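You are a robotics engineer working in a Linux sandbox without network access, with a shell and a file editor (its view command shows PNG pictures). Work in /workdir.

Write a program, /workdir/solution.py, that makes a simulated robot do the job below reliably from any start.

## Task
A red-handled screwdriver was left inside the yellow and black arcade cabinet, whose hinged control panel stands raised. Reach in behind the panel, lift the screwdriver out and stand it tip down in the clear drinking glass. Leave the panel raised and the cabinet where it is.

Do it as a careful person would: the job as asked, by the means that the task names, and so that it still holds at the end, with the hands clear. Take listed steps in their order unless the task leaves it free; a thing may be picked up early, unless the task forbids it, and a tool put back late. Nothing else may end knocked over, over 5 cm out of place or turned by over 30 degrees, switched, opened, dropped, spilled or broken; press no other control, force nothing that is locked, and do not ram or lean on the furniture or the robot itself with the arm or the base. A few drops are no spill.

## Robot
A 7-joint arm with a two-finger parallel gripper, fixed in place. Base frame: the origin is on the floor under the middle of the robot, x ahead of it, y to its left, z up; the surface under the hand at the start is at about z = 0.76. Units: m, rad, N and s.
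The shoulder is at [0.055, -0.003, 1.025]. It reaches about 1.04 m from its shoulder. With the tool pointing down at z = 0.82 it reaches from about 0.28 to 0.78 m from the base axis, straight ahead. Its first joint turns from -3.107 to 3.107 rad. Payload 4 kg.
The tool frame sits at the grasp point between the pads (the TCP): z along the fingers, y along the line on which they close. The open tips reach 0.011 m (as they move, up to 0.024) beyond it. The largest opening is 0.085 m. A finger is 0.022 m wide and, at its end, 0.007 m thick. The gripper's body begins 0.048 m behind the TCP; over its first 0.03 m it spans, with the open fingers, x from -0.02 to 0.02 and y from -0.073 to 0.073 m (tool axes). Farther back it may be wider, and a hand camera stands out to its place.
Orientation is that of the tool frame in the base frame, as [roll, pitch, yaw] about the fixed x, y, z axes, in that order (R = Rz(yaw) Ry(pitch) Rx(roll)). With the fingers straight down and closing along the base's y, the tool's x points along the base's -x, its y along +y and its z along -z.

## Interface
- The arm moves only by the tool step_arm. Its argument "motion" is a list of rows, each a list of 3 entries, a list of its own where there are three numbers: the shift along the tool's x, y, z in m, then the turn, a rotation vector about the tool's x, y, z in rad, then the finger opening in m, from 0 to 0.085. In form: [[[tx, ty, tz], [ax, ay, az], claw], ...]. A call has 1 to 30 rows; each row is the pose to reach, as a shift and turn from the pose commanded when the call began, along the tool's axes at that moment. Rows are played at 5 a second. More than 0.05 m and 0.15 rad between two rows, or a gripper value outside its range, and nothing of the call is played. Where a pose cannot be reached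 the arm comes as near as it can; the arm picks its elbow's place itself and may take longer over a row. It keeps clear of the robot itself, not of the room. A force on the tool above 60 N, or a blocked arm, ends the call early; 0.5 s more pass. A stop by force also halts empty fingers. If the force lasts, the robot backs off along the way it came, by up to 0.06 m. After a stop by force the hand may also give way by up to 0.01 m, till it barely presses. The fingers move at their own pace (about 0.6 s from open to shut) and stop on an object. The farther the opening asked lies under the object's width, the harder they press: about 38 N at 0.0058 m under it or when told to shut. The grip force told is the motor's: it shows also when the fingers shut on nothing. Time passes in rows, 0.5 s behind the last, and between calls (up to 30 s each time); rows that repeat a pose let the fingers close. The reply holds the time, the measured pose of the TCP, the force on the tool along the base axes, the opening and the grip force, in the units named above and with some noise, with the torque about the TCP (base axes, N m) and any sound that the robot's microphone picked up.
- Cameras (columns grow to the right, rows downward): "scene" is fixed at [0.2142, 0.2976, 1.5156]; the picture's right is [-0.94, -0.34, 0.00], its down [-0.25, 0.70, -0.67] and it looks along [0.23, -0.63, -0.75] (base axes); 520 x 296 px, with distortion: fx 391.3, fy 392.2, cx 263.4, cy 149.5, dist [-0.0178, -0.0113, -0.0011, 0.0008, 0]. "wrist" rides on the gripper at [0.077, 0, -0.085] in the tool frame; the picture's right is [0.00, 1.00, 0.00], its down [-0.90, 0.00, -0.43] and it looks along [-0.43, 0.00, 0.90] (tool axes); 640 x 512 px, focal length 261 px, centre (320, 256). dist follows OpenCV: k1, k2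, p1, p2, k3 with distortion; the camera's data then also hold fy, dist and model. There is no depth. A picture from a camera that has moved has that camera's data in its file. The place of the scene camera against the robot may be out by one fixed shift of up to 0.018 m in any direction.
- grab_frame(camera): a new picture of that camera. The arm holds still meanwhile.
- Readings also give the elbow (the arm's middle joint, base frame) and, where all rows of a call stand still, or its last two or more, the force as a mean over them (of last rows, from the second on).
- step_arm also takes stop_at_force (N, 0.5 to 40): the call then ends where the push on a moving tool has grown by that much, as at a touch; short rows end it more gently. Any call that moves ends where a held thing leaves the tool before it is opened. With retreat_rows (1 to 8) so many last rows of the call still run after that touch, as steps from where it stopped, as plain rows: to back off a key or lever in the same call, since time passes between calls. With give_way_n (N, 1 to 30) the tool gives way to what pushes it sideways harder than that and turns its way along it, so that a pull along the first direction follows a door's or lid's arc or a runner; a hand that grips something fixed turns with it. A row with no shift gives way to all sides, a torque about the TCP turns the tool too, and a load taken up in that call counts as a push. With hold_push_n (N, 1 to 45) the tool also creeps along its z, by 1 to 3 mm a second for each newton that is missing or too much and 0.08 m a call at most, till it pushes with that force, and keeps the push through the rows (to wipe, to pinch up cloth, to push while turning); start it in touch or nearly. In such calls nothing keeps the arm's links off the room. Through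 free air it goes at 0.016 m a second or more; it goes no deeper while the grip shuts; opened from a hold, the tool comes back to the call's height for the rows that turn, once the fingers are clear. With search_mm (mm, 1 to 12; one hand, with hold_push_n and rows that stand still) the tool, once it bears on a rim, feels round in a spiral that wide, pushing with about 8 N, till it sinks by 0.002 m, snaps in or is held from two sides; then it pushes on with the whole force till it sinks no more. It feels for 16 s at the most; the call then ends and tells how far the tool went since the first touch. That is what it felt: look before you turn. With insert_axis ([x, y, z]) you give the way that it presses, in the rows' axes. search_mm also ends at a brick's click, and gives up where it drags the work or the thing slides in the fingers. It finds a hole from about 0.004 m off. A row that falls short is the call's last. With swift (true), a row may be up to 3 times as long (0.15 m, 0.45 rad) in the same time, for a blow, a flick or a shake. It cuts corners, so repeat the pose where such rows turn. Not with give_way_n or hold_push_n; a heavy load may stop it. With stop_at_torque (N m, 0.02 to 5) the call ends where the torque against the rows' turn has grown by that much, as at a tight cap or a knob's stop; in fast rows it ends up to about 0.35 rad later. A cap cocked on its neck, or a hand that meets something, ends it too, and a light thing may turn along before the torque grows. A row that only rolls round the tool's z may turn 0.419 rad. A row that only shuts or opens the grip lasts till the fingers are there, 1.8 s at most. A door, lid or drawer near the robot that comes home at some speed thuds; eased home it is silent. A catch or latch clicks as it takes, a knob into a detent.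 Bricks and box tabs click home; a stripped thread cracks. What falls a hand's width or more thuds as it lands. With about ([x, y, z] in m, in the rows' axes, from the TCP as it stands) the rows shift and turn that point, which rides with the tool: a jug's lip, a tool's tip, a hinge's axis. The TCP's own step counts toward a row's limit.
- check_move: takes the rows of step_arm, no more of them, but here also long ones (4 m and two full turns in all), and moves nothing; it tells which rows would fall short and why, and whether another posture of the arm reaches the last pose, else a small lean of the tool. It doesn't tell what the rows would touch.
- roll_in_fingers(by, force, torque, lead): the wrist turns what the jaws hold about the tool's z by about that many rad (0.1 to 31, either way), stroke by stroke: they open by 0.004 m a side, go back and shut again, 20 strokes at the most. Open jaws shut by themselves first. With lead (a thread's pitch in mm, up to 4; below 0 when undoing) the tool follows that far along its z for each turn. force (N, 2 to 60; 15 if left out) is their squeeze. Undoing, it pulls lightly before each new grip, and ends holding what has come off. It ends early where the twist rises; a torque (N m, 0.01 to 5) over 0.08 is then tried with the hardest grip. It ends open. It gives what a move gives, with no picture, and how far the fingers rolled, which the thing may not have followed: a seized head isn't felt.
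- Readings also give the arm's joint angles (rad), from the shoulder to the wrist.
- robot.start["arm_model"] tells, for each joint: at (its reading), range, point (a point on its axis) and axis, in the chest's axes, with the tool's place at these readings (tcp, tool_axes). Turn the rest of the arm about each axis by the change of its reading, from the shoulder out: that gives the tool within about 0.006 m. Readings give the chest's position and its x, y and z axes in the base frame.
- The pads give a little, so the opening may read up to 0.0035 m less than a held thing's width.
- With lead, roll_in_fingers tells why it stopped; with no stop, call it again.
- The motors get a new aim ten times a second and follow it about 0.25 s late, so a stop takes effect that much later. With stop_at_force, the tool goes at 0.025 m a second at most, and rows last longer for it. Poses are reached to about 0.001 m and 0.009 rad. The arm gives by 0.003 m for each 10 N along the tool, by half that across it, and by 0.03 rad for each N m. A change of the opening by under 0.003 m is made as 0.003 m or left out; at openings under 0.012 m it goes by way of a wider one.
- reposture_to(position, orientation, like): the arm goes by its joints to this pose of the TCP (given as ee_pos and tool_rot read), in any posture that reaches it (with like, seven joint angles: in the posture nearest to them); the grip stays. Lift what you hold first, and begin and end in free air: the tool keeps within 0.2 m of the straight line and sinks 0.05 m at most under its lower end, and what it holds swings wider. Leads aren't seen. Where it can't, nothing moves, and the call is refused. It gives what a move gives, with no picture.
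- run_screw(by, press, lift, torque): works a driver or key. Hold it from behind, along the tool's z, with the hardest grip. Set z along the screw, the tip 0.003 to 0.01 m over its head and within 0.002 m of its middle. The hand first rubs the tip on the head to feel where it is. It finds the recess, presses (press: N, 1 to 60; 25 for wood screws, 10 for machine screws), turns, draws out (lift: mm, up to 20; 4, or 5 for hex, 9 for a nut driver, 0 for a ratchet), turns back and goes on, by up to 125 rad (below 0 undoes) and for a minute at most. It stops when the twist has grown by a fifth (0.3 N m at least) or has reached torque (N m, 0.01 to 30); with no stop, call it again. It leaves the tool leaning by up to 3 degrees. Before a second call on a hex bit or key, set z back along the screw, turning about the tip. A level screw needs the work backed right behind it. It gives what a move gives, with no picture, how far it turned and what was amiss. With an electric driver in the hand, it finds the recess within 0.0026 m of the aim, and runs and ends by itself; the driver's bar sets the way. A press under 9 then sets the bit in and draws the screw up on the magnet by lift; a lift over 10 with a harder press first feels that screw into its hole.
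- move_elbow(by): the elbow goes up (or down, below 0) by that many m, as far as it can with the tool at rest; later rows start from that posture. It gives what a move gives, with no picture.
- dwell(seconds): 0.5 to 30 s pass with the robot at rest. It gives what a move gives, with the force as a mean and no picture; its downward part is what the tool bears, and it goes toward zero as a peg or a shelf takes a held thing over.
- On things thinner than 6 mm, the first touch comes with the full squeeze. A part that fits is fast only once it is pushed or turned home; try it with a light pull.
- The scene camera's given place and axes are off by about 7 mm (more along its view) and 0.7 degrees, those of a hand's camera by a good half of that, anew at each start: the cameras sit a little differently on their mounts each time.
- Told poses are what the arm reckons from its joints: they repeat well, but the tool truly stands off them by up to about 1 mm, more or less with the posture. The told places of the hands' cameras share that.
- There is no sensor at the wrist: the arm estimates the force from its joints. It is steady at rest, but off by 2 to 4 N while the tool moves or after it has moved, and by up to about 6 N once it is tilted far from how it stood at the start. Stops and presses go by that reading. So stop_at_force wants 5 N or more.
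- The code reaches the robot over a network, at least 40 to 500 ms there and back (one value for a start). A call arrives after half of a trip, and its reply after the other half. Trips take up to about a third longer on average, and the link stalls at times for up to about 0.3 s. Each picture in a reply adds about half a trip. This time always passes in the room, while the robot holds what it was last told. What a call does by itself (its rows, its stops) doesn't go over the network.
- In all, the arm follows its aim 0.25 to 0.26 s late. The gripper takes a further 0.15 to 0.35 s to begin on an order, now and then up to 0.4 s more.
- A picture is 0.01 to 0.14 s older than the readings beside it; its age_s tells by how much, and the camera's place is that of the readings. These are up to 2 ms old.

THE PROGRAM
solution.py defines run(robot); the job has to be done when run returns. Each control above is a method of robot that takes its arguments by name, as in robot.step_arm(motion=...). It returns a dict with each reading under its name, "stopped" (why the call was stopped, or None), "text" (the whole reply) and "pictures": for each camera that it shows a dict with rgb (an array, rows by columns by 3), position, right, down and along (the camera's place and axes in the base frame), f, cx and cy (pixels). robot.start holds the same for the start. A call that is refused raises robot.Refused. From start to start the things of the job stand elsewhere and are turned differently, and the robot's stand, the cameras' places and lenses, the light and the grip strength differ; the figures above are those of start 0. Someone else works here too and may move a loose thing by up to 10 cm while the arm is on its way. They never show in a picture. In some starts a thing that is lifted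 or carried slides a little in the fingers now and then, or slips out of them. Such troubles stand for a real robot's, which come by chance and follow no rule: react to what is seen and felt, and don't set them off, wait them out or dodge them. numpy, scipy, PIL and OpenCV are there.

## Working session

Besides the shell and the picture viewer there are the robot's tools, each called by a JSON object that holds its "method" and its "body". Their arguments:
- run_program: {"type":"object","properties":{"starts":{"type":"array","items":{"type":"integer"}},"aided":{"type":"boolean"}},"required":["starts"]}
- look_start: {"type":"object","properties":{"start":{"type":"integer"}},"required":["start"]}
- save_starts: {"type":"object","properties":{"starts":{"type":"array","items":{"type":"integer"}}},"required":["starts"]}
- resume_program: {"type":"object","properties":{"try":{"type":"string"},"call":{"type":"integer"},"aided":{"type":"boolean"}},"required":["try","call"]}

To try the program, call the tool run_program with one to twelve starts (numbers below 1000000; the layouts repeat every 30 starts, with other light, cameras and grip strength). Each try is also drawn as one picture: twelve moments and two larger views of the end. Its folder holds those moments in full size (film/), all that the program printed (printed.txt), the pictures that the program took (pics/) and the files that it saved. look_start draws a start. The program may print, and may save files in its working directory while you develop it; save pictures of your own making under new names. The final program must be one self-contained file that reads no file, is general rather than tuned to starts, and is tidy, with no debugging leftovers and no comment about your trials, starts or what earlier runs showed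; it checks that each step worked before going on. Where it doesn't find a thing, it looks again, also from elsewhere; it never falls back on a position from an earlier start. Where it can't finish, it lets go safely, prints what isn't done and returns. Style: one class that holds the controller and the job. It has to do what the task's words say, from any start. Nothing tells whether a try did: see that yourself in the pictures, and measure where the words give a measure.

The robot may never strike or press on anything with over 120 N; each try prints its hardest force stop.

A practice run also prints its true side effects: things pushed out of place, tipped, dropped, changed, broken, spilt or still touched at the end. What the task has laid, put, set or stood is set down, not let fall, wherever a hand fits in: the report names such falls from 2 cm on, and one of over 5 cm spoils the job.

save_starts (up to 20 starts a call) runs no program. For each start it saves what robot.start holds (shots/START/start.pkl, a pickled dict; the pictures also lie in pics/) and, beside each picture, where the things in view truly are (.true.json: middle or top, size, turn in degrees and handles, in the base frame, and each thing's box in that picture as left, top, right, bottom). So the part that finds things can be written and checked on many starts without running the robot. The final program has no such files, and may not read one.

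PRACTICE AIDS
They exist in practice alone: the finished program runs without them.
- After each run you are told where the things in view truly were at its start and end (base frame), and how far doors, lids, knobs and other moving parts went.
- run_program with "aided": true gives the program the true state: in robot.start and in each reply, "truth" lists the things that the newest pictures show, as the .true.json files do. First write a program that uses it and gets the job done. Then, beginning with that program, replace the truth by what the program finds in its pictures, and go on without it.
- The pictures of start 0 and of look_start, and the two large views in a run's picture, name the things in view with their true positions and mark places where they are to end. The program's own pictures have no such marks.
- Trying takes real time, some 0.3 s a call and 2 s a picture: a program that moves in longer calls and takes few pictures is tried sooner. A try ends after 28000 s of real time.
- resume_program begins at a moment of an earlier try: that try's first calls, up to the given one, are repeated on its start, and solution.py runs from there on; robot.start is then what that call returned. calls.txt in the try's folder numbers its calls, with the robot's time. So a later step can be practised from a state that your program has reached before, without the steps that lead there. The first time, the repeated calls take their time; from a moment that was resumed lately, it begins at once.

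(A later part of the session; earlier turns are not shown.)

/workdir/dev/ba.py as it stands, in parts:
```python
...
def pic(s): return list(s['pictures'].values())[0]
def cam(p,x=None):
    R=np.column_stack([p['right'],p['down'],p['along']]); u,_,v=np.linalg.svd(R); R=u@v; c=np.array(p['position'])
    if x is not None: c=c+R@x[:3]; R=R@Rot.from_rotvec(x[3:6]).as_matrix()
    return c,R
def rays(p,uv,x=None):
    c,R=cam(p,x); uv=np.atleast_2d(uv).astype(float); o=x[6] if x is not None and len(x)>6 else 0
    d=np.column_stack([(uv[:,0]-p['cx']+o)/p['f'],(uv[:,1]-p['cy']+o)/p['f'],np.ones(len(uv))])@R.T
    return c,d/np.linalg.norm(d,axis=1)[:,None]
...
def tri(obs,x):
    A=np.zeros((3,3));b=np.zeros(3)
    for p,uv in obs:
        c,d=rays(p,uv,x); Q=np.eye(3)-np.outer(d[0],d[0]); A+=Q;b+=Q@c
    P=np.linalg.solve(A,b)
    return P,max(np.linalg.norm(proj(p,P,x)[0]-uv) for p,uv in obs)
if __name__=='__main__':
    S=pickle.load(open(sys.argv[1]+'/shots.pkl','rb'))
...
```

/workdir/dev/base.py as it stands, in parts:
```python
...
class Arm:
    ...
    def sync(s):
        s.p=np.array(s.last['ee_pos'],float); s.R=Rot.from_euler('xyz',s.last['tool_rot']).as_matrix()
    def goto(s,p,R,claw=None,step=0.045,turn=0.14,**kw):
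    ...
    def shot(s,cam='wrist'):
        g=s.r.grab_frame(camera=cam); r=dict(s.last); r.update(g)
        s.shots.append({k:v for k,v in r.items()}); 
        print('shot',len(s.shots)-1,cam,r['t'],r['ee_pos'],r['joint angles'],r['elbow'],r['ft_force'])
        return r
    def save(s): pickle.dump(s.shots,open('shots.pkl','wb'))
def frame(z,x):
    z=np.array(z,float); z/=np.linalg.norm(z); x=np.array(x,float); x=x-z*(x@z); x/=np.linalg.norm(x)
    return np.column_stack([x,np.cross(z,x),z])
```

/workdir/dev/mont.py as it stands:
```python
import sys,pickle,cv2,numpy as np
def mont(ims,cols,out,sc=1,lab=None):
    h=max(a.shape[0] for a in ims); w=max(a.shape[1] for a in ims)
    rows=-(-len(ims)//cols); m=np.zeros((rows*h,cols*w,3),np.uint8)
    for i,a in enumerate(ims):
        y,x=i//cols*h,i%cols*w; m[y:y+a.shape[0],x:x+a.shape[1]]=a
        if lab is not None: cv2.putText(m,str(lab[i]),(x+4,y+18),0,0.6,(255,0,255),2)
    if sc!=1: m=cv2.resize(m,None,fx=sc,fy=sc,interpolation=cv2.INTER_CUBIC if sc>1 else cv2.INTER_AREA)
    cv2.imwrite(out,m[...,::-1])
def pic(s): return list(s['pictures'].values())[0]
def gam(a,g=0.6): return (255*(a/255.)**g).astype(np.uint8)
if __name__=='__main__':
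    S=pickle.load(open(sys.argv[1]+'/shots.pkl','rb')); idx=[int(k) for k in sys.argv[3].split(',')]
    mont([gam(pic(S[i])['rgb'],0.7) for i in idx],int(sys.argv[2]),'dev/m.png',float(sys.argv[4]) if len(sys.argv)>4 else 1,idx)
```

View /workdir/dev/m.png

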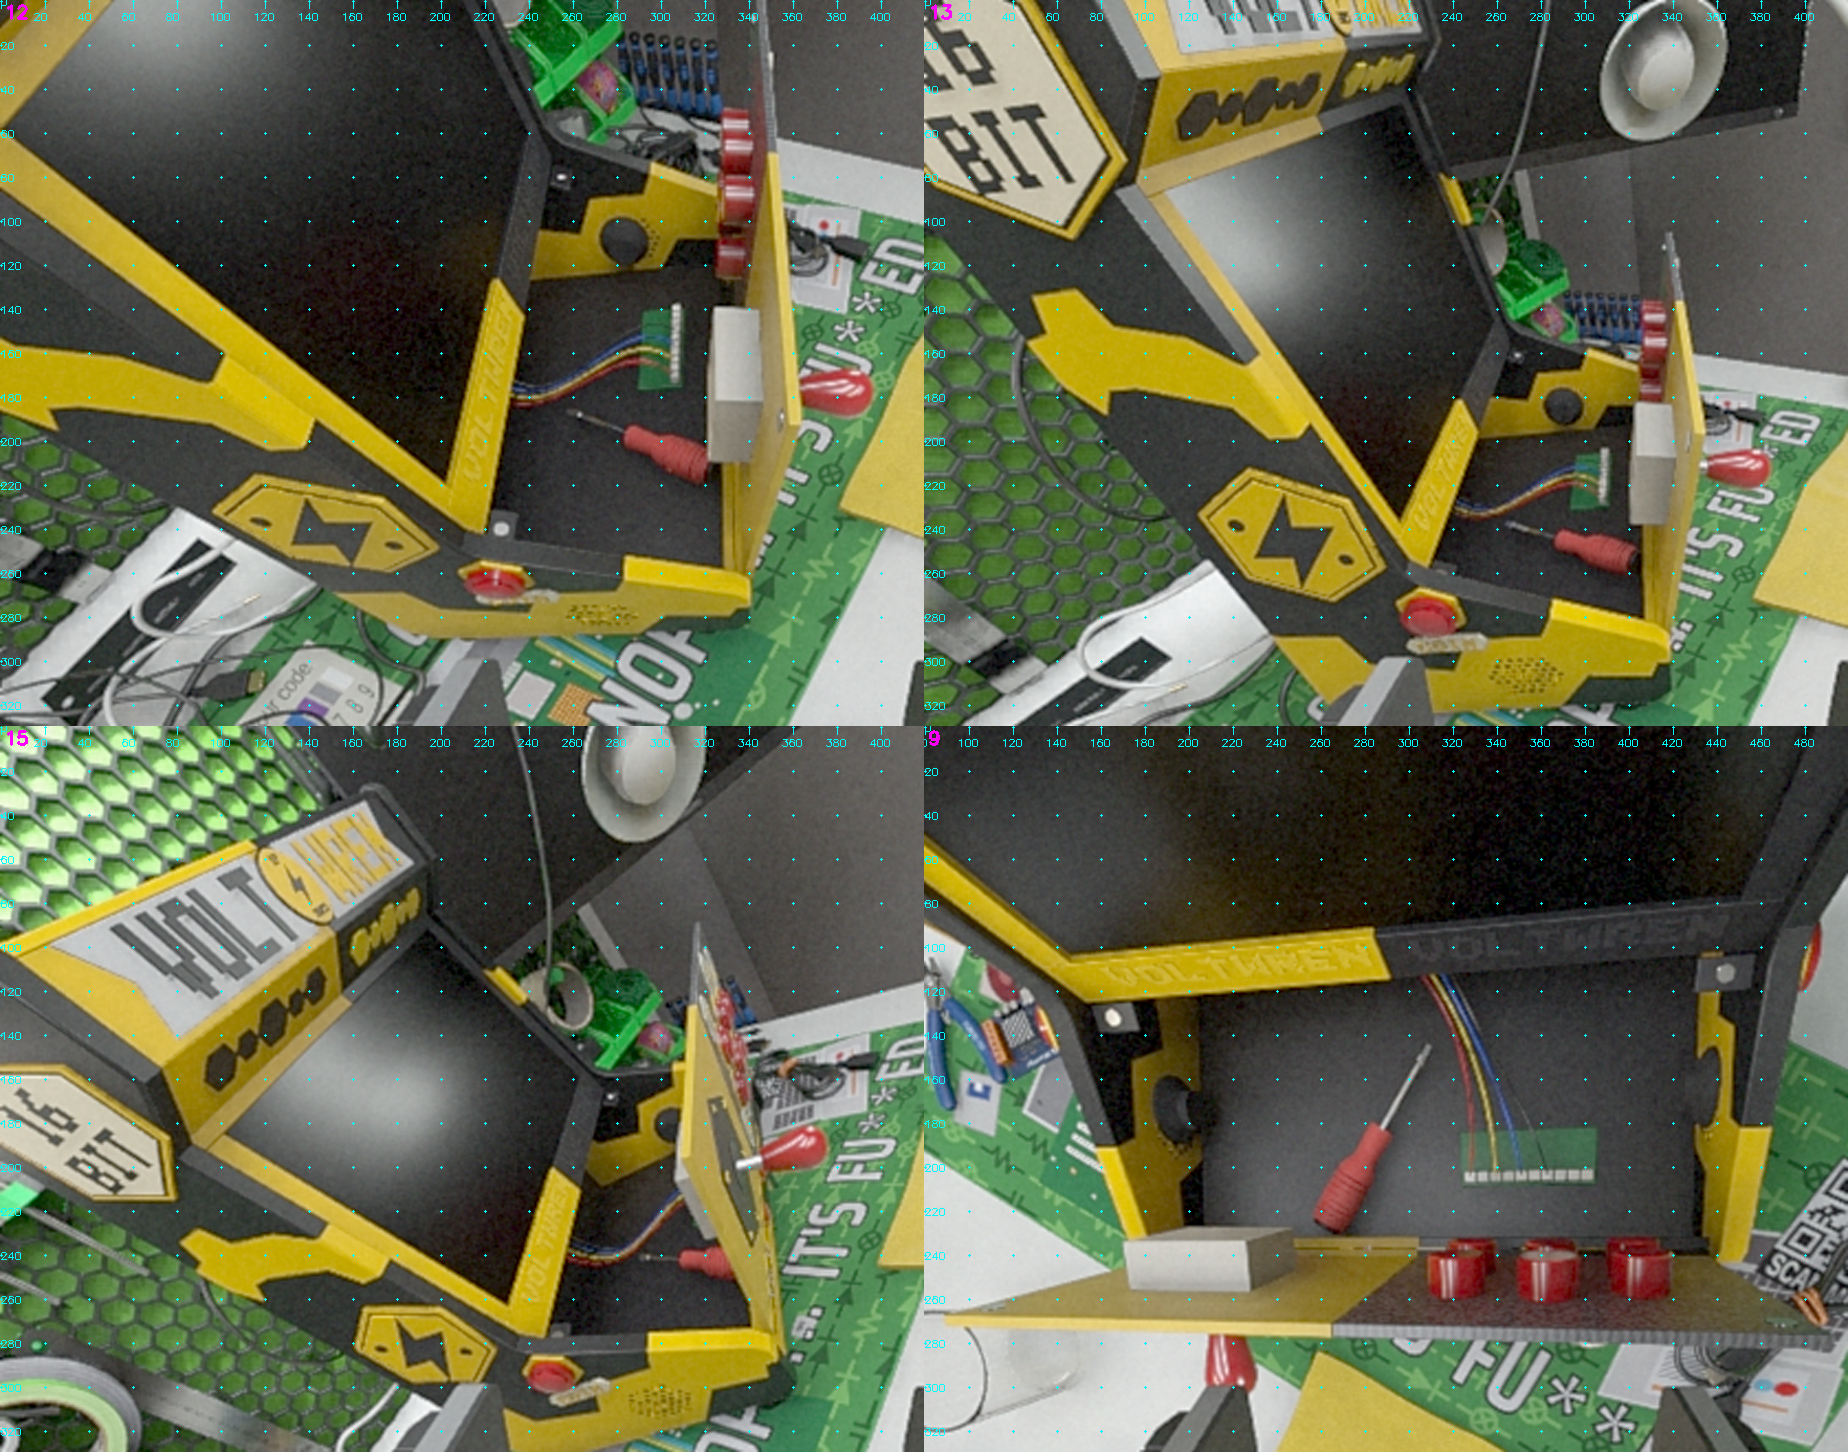

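```bash
cd /workdir; cat > dev/t1.py <<'E'
from ba import *
S=pickle.load(open('runs/005_start0/shots.pkl','rb')); x=np.load('runs/005_start0/cal.npy')
def px(i,X,Y):
    if i==7: return X/3+99.5,Y/3-.5
    if i==10: return X/3+99.5,(Y-960)/3-.5
    if i==12: return X/2.2-.5,Y/2.2-.5
    if i==13: return (X-924)/2.2-.5,Y/2.2-.5
    if i==15: return X/2.2-.5,(Y-726)/2.2-.5
    if i==9: return (X-924)/2.2+79.5,(Y-726)/2.2-.5
O=np.array([0.616,-0.301,0]); B=np.array([[0.866,0.5,0],[-0.5,0.866,0],[0,0,1]])
P={
'panel top left inner':{7:(214,819),10:(537,1780),9:(945,1314),12:(791,424)},
'panel top left outer':{7:(214,836),10:(537,1798),12:(801,424),15:(690,1157)},
'panel top mid inner':{7:(862,821),10:(1113,1765),9:(1332,1324),12:(768,153),13:(1675,301)},
'panel top right inner':{7:(1513,823),10:(1543,1755)},
'box top inner left':{7:(451,702),10:(692,1660),9:(1127,1240),12:(716,400)},
'box top inner right':{7:(649,702),10:(872,1661),9:(1249,1242),12:(714,307)},
'box top panel left':{7:(451,776),10:(691,1730),9:(1131,1287),12:(763,400)},
'box bot inner left':{7:(484,683),10:(660,1641),12:(708,462),9:(1183,1227)},
'bezel bottom mid':{7:(811,339),10:(965,1330),9:(1390,979),12:(523,314),13:(1478,434),15:(579,1186)},
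'bezel top mid':{7:(828,266),10:(1011,1268),9:(1373,928),12:(496,279),13:(1463,399),15:(555,1168)},
'bezel bottom left':{7:(331,339),10:(523,1287),9:(1088,1002),12:(484,532),13:(1427,566),15:(545,1337)},
'screen bottom left':{7:(346,263),10:(584,1216),9:(1073,954),12:(445,487),13:(1402,521),15:(509,1305)},
'magnet left':{7:(371,363),10:(555,1315),9:(1114,1018),12:(501,528)},
'magnet right':{7:(1241,366),10:(1276,1383),9:(1724,972),12:(562,177),15:(611,1097)},
'lwall yel inner':{7:(358,559),10:(521,1513),9:(1117,1148),12:(628,557),13:(1555,600)},
'lwall yel outer':{7:(319,559),10:(481,1512),9:(1097,1148),12:(625,578),13:(1551,617),15:(648,1347)},
'rwall yel inner':{7:(1238,563),10:(1272,1546),9:(1739,1127),12:(652,161),13:(1588,348)},
'lwall front':{7:(347,732),10:(482,1691),12:(750,590)},
'lwall knee outer':{7:(271,311),10:(481,1258),12:(461,552),13:(1405,572)},
'handle front':{7:(704,542),10:(797,1506),9:(1380,1128),12:(628,434),13:(1559,536)},
'tip':{7:(773,435),10:(857,1410),9:(1427,1046),12:(568,413),13:(1509,523)},
'marq bottom mid':{13:(1343,39),15:(334,927)},
'marq bottom left':{13:(1160,68),15:(162,1066)},
'marq side corner':{13:(1137,79),15:(145,1079)},
'marq side knee':{13:(1115,187),15:(179,1157)},
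'under mid':{13:(1317,118),15:(338,997)},
'screen top mid':{13:(1322,131),15:(352,1003)},
'side yellow top':{12:(225,356),13:(1260,356),15:(328,1224)},
'side yellow bot':{12:(315,422),13:(1309,426),15:(387,1257)},
'pcb tl':{7:(812,556),10:(887,1525),9:(1461,1132)},
'pcb br':{7:(994,630),10:(1038,1597),9:(1597,1184)},
'btn1 top':{7:(949,717),10:(1110,1678),9:(1457,1250)},
'btn3 top':{7:(1184,719),9:(1640,1250)},
'joy':{12:(850,392),13:(1752,467),15:(806,1147)},
'speaker L':{7:(441,510),9:(1200,1110)},
'speaker R':{7:(1103,513),10:(1128,1500)},
'floor R':{7:(1121,339),10:(1133,1347)},
}
for k,o in P.items():
    X,e=tri([(pic(S[i]),np.array(px(i,*v))) for i,v in o.items()],x)
    print('%-24s'%k,B@(X-O),'%.1f'%e)
# marquee top from view 15 on the plane v=0
for nm,i,XY,v in (('marq top mid',15,(254,846),0),('marq top mid2',15,(249,840),0),('marq top right side',15,(385,785),-0.154)):
    c,d=rays(pic(S[i]),px(i,*XY),x); c=B@(c-O); d=B@d[0]; print(nm,c+d*(v-c[1])/d[1])
E
python3 dev/t1.py
```

```text
panel top left inner     [-0.0267  0.1651  0.9647] 0.8
panel top left outer     [-0.0311  0.1652  0.9642] 1.1
panel top mid inner      [-0.0267  0.0024  0.9643] 0.7
panel top right inner    [-0.0272 -0.1619  0.9638] 0.4
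box top inner left       [0.0035 0.116  0.923 ] 0.6
box top inner right      [0.0033 0.0563 0.9234] 0.9
box top panel left       [-0.0184  0.1163  0.9215] 1.1
box bot inner left       [0.0112 0.1174 0.8773] 1.2
bezel bottom mid         [0.1277 0.0019 0.8832] 1.6
bezel top mid            [0.1345 0.0017 0.9102] 2.7
bezel bottom left        [0.1238 0.1615 0.8898] 4.2
screen bottom left       [0.1351 0.1469 0.9127] 1.9
magnet left              [0.1215 0.1538 0.8785] 0.5
magnet right             [ 0.1223 -0.1501  0.8753] 0.9
lwall yel inner          [0.0565 0.1661 0.8638] 0.8
lwall yel outer          [0.0564 0.1791 0.8653] 1.6
rwall yel inner          [ 0.0544 -0.158   0.8718] 1.9
lwall front              [-0.0077  0.1802  0.8427] 0.9
lwall knee outer         [0.1266 0.1775 0.9027] 1.5
handle front             [0.078  0.0335 0.7975] 1.2
tip                      [0.1278 0.0026 0.7908] 1.2
marq bottom mid          [ 0.1368 -0.0087  1.1056] 0.4
marq bottom left         [0.1296 0.1641 1.1032] 0.6
marq side corner         [0.1331 0.1716 1.1024] 1.5
marq side knee           [0.1554 0.1759 1.0777] 0.4
under mid                [0.1555 0.0129 1.0787] 0.9
screen top mid           [ 0.1626 -0.003   1.0716] 0.5
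side yellow top          [0.145  0.1679 1.0187] 0.9
side yellow bot          [0.1395 0.1685 0.988 ] 1.6
pcb tl                   [ 0.0743 -0.0178  0.7866] 0.2
pcb br                   [ 0.0396 -0.1031  0.7895] 0.3
btn1 top                 [-0.0013 -0.0356  0.9185] 0.6
btn3 top                 [-0.0013 -0.1103  0.9149] 0.3
joy                      [-0.0661  0.0874  0.8895] 0.5
speaker L                [0.0889 0.1489 0.8108] 0.3
speaker R                [ 0.0902 -0.146   0.8001] 0.3
floor R                  [ 0.1753 -0.1617  0.7813] 0.2
marq top mid [0.1337 0.     1.1502]
marq top mid2 [0.1334 0.     1.1531]
marq top right side [ 0.1181 -0.154   1.1477]
```

```bash
cd /workdir; cat dev/base.py > solution.py; cat >> solution.py <<'E'
def run(robot):
    a=Arm(robot); Z=np.array([0,0,1.])
    c=robot.start['pictures']['scene']
    a.shot('scene')
    a.goto([0.35,-0.2,1.1],frame(-Z,[0,-1,0]))
    p=c['position']+0.46*c['along']+0.11*c['down']-0.03*c['right']
    z=c['down']; 
    a.goto([0.36,0.0,1.1],frame(-Z,[0,-1,0]))
    for ang,claws in ((0,(0.085,0.045,0.024)),(45,(0.045,)),(90,(0.045,)),(135,(0.045,)),(180,(0.045,0.085)),(225,(0.045,)),(270,(0.045,))):
        t=np.radians(ang); x=np.cos(t)*c['along']-np.sin(t)*c['right']
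        for w in claws:
            a.goto(p,frame(z,x),claw=w); a.goto(p,frame(z,x)); robot.dwell(seconds=0.6); a.goto(p,frame(z,x)); a.shot('scene'); print(ang,w,a.last['opening'])
            if ang==0: a.shot()
    a.save()
E
```

```text
(no output)
```

{"method": "run_program", "body": {"starts": [0], "aided": true}}

```text
start 0: the program ran to its end; ended at 53 s after 56 calls; force stops 0; side effects: none; picture: runs/006_start0/film.png
truly, at the start (base frame, m): red nut driver middle [0.661, -0.236, 0.793], turned -90.0 degrees; beaker top [0.393, -0.07, 0.772], turned 62.0 degrees; microfibre cloth middle [0.352, -0.423, 0.763], its own corners [[0.188, -0.253, 0.763], [0.185, -0.577, 0.764], [0.508, -0.585, 0.765], [0.51, -0.262, 0.767]], 100% lying open; joystick middle [0.526, -0.255, 0.888], turned to -0.9 degrees (shut 0.0, open -12.0); y button middle [0.609, -0.348, 0.914], slid to -0.0 (shut 0.0, open 0.003); arcade control panel middle [0.601, -0.301, 0.893], turned to 75.0 degrees (shut 0.0, open 75.0); b button middle [0.616, -0.346, 0.876], slid to -0.0 (shut 0.0, open 0.003); rinsing glass middle [0.393, -0.07, 0.806], turned 62.0 degrees; a button middle [0.634, -0.379, 0.881], slid to -0.0 (shut 0.0, open 0.003); start button middle [0.596, -0.276, 0.811], slid to -0.0 (shut 0.0, open 0.003)
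truly, at the end (base frame, m): red nut driver middle [0.661, -0.236, 0.793], turned -90.0 degrees; rinsing glass middle [0.393, -0.07, 0.806], turned 62.0 degrees; nippers handle middle [0.553, 0.117, 0.767], turned to -0.0 degrees (shut 0.0, open 14.0); coin button middle [0.629, -0.08, 0.875], slid to -0.0 (shut 0.0, open 0.003); blue nippers middle [0.582, 0.108, 0.767], turned -129.0 degrees; circuit board middle [0.609, 0.048, 0.769], turned -38.0 degrees
truly, parts that move: joystick turns from 0 (shut) to -12 (open) degrees: -0.9 at the start, -0.9 to -0.9 on the way, -0.9 at the end; y button slides from 0 (shut) to 3 (open) mm: -0 at the start, -0 to -0 on the way, -0 at the end; arcade control panel turns from 0 (shut) to 75 (open) degrees: 75 at the start, 75 to 75 on the way, 75 at the end; b button slides from 0 (shut) to 3 (open) mm: -0 at the start, -0 to -0 on the way, -0 at the end; a button slides from 0 (shut) to 3 (open) mm: -0 at the start, -0 to -0 on the way, -0 at the end; start button slides from 0 (shut) to 3 (open) mm: -0 at the start, -0 to -0 on the way, -0 at the end; coin button slides from 0 (shut) to 3 (open) mm: -0 at the start, -0 to -0 on the way, -0 at the end; select button slides from 0 (shut) to 3 (open) mm: -0 at the start, -0 to -0 on the way, -0 at the end
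shot 0 scene 0.0 [0.2477, -0.3507, 1.0762] [-1.077, 0.209, 0.007, 1.524, -0.002, 1.408, -2.058] [0.0969, -0.0791, 1.4359] [0.0, 0.0, 0.0]
shot 1 scene 9.7 [0.3184, 0.0972, 1.0985] [-0.757, 0.208, -0.494, 1.826, -0.571, 1.653, -0.871] [0.1171, -0.0621, 1.4371] [1.2, -3.2, -0.5]
0 0.085 0.0851
shot 2 wrist 9.7 [0.3184, 0.0972, 1.0985] [-0.757, 0.208, -0.494, 1.826, -0.571, 1.653, -0.871] [0.1171, -0.0621, 1.4371] [1.2, -3.2, -0.5]
shot 3 scene 14.3 [0.3184, 0.0972, 1.0985] [-0.757, 0.208, -0.494, 1.826, -0.571, 1.653, -0.871] [0.1171, -0.0621, 1.4371] [1.4, -3.2, -0.5]
0 0.045 0.0452
shot 4 wrist 14.3 [0.3184, 0.0972, 1.0985] [-0.757, 0.208, -0.494, 1.826, -0.571, 1.653, -0.871] [0.1171, -0.0621, 1.4371] [1.4, -3.2, -0.5]
shot 5 scene 18.8 [0.3184, 0.0972, 1.0985] [-0.757, 0.208, -0.494, 1.826, -0.571, 1.653, -0.871] [0.1171, -0.0621, 1.4371] [1.2, -3.1, -0.3]
0 0.024 0.0241
shot 6 wrist 18.8 [0.3184, 0.0972, 1.0985] [-0.757, 0.208, -0.494, 1.826, -0.571, 1.653, -0.871] [0.1171, -0.0621, 1.4371] [1.2, -3.1, -0.3]
shot 7 scene 23.8 [0.3188, 0.0976, 1.0986] [-0.822, 0.222, -0.583, 1.819, -0.557, 1.642, -0.11] [0.116, -0.0701, 1.4361] [-0.1, -1.6, -0.2]
45 0.045 0.0452
shot 8 scene 28.6 [0.3191, 0.0977, 1.0985] [-0.927, 0.248, -0.719, 1.817, -0.538, 1.62, 0.642] [0.1139, -0.084, 1.434] [-0.5, -0.8, -0.4]
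90 0.045 0.0452
shot 9 scene 33.4 [0.3187, 0.0978, 1.0983] [-1.018, 0.272, -0.845, 1.815, -0.511, 1.597, 1.384] [0.1112, -0.0959, 1.4309] [1.0, -2.2, 0.3]
135 0.045 0.0452
shot 10 scene 38.2 [0.3186, 0.0975, 1.0985] [-1.145, 0.337, -1.042, 1.812, -0.463, 1.553, 2.091] [0.1068, -0.125, 1.4242] [-0.3, -1.5, -0.1]
180 0.045 0.0452
shot 11 scene 43.0 [0.3186, 0.0975, 1.0985] [-1.145, 0.337, -1.042, 1.812, -0.463, 1.553, 2.091] [0.1068, -0.125, 1.4242] [-0.1, -1.4, 0.0]
180 0.085 0.0851
shot 12 scene 47.8 [0.3188, 0.0977, 1.0985] [-1.25, 0.443, -1.265, 1.808, -0.375, 1.489, 2.745] [0.1059, -0.1688, 1.4071] [0.7, -1.8, -0.4]
225 0.045 0.0452
shot 13 scene 52.6 [0.3187, 0.0977, 1.0985] [-1.253, 0.883, -1.784, 1.808, 0.037, 1.367, 2.943] [0.148, -0.3089, 1.2969] [-1.4, -1.9, -1.2]
270 0.045 0.0452
```

```bash
cd /workdir; cat > dev/h1.py <<'E'
from ba import *
from mont import mont,gam
S=pickle.load(open('runs/006_start0/shots.pkl','rb'))
def sproj(p,P):
    c,R=cam(p); q=(np.atleast_2d(P)-c)@R
    K=np.array([[p['f'],0,p['cx']],[0,p['fy'],p['cy']],[0,0,1]])
    return cv2.projectPoints(q,np.zeros(3),np.zeros(3),K,np.array(p['dist']))[0][:,0]
if __name__=='__main__':
  ims=[]
  for i,ax in ((3,1),(8,0),(10,1),(13,0)):
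    s=S[i];p=pic(s);R=Rot.from_euler('xyz',s['tool_rot']).as_matrix(); t=np.array(s['ee_pos'])
    # rectify onto the plane through the tool axis, 0.33 mm per px
    a=np.arange(-0.14,0.14,1/3000);z=np.arange(-0.27,0.04,1/3000); A,Zz=np.meshgrid(a,z)
    P=t+A.reshape(-1,1)*R[:,ax]+Zz.reshape(-1,1)*R[:,2]
    uv=sproj(p,P).reshape(*A.shape,2).astype(np.float32)
    im=cv2.remap(gam(p['rgb'],0.55),uv[...,0],uv[...,1],cv2.INTER_CUBIC)
    for aa in range(-120,140,20):
        for zz in range(-260,40,20): cv2.circle(im,((aa+140)*3,(zz+270)*3),1,(0,255,255),-1)
        cv2.putText(im,str(aa),((aa+140)*3-10,30),0,0.4,(0,255,255),1)
    for zz in range(-260,40,20): cv2.putText(im,str(zz),(0,(zz+270)*3),0,0.4,(0,255,255),1)
    ims.append(im); print(i,R.T@(p['position']-t))
  mont(ims,2,'dev/m.png')
E
python3 dev/h1.py
```

```text
3 [-0.46    0.0304 -0.1117]
8 [-0.0306 -0.4603 -0.1101]
10 [ 0.4604 -0.0313 -0.1095]
13 [ 0.0295  0.46   -0.1111]
```

View /workdir/dev/m.png

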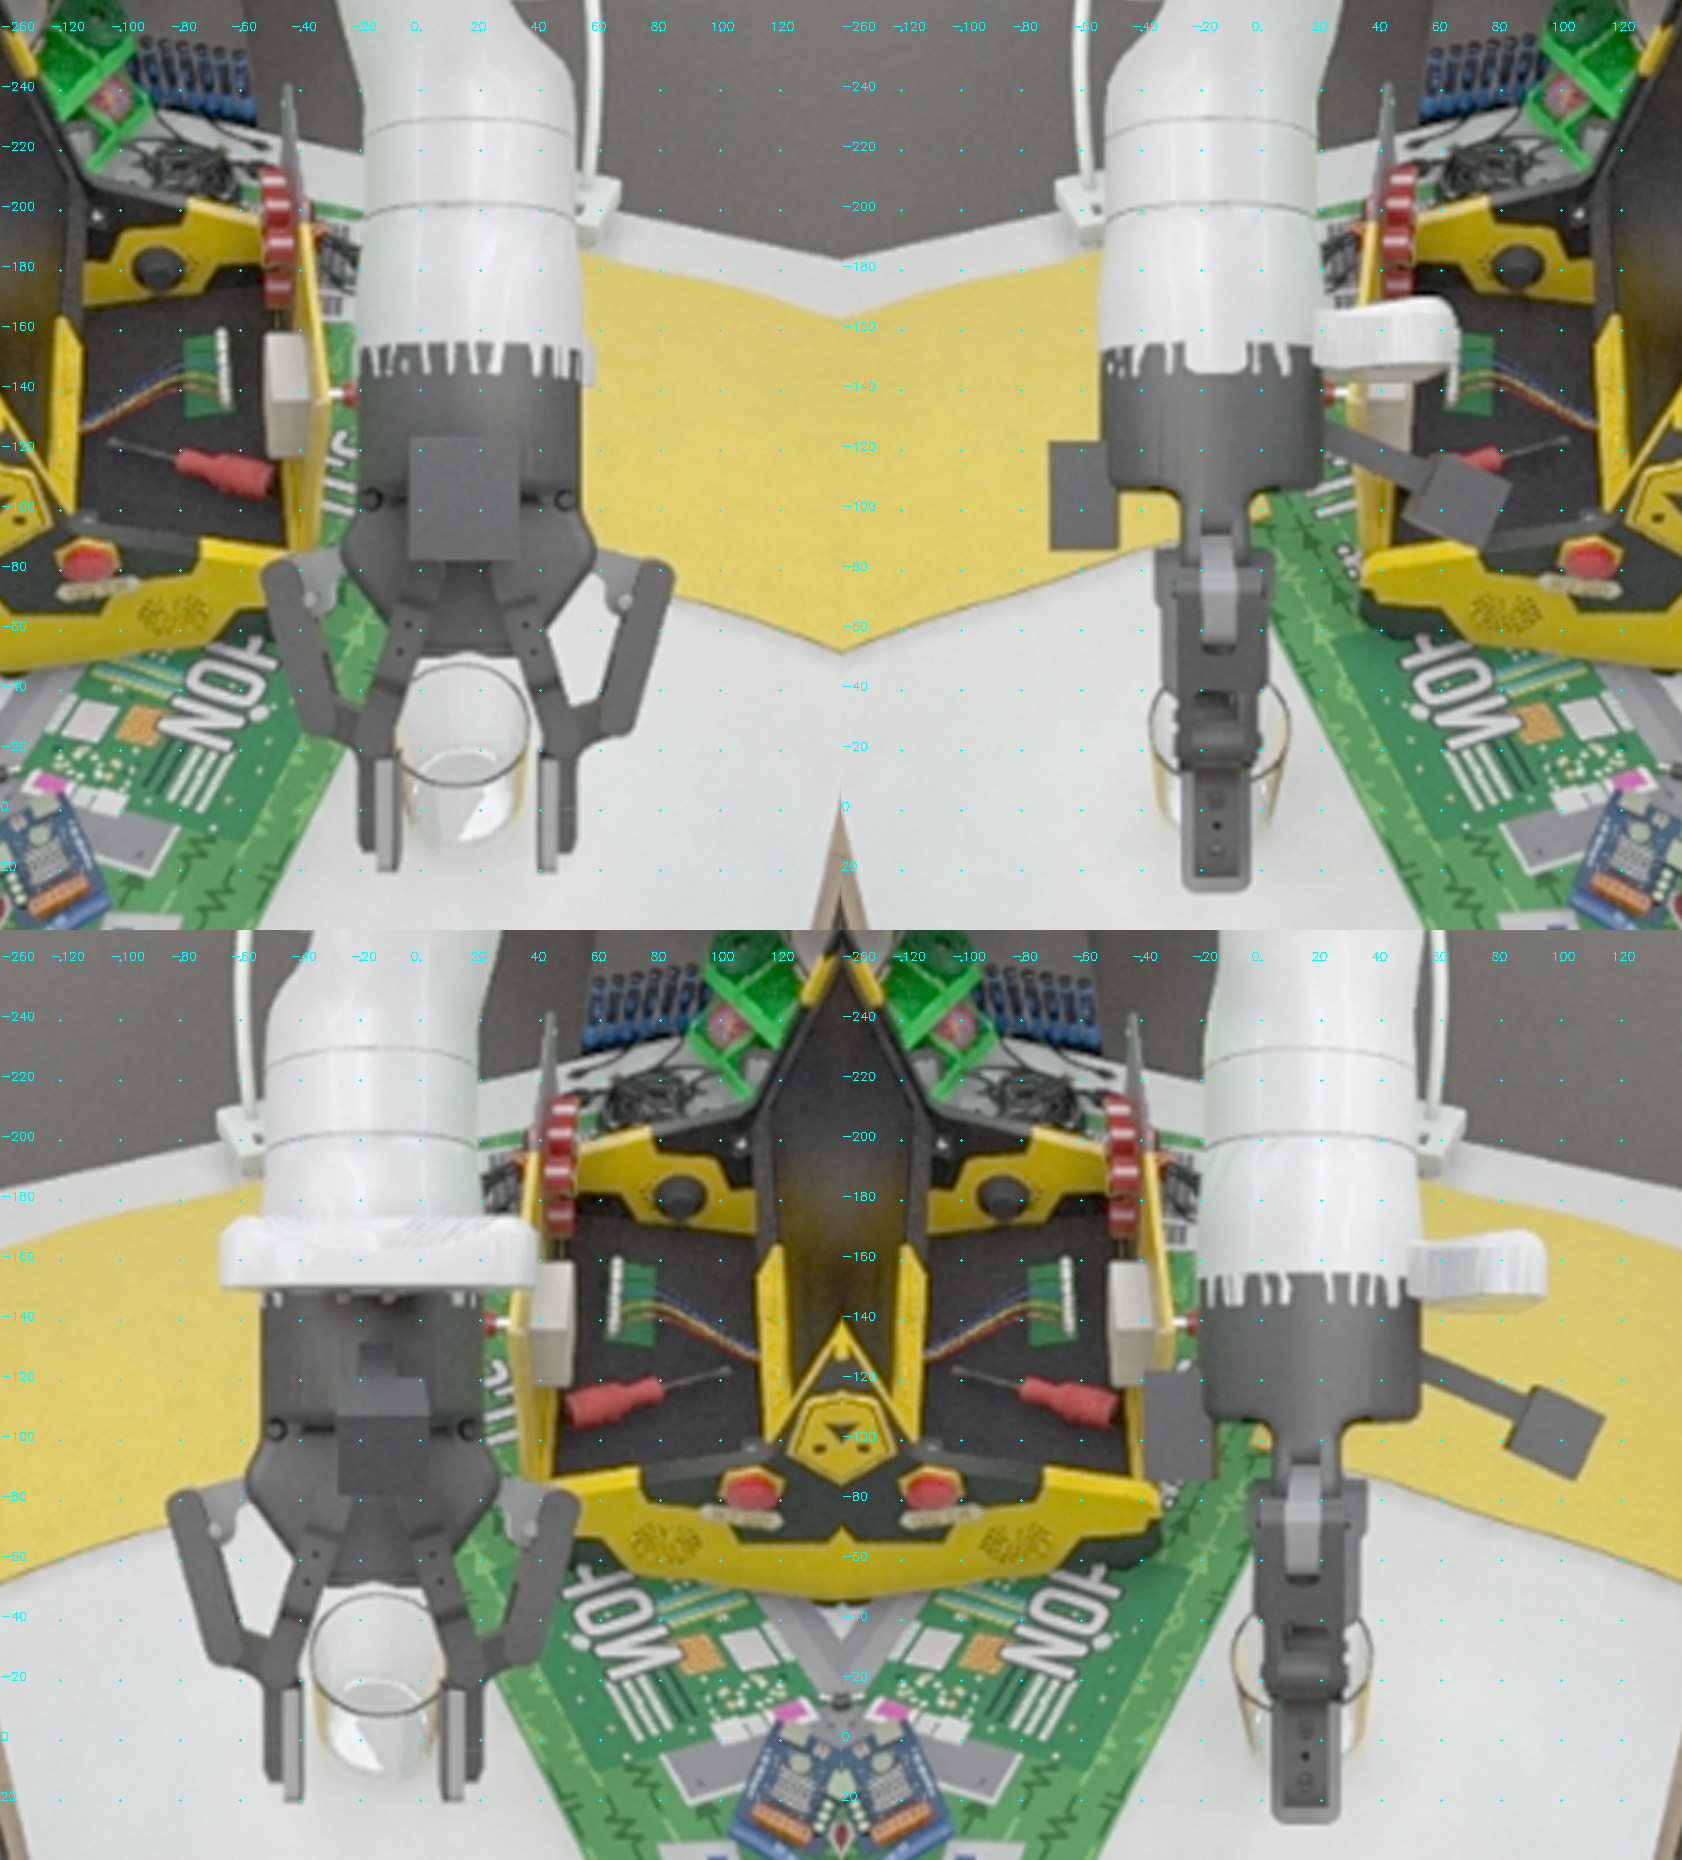

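```bash
cd /workdir; cat > dev/h2.py <<'E'
from h1 import *
ims=[]
for i,ax,off in ((1,1,0.0155),(3,1,0.0155),(5,1,0.0155)):
    s=S[i];p=pic(s);R=Rot.from_euler('xyz',s['tool_rot']).as_matrix(); t=np.array(s['ee_pos'])
    a=np.arange(-0.01,0.09,1/6000);z=np.arange(-0.13,0.04,1/6000); A,Zz=np.meshgrid(a,z)
    P=t+(off+A.reshape(-1,1))*R[:,ax]+Zz.reshape(-1,1)*R[:,2]-0.012*R[:,0]
    uv=sproj(p,P).reshape(*A.shape,2).astype(np.float32)
    im=cv2.remap(gam(p['rgb'],0.55),uv[...,0],uv[...,1],cv2.INTER_CUBIC)
    for aa in range(0,90,10):
        for zz in range(-120,40,10): cv2.circle(im,((aa+10)*6,(zz+130)*6),1,(255,0,0),-1)
        cv2.putText(im,str(aa),((aa+10)*6-10,30),0,0.4,(255,0,0),1)
    for zz in range(-120,40,10): cv2.putText(im,str(zz),(0,(zz+130)*6),0,0.4,(255,0,0),1)
    ims.append(im)
ims2=[cv2.resize(gam(pic(S[i])['rgb'],0.55),(600,480)) for i in (2,4,6)]
cv2.imwrite('dev/m.png',np.vstack([np.hstack([a[:,:600] for a in ims]),np.hstack(ims2)])[...,::-1])
E
python3 dev/h2.py
```

```text
(no output)
```

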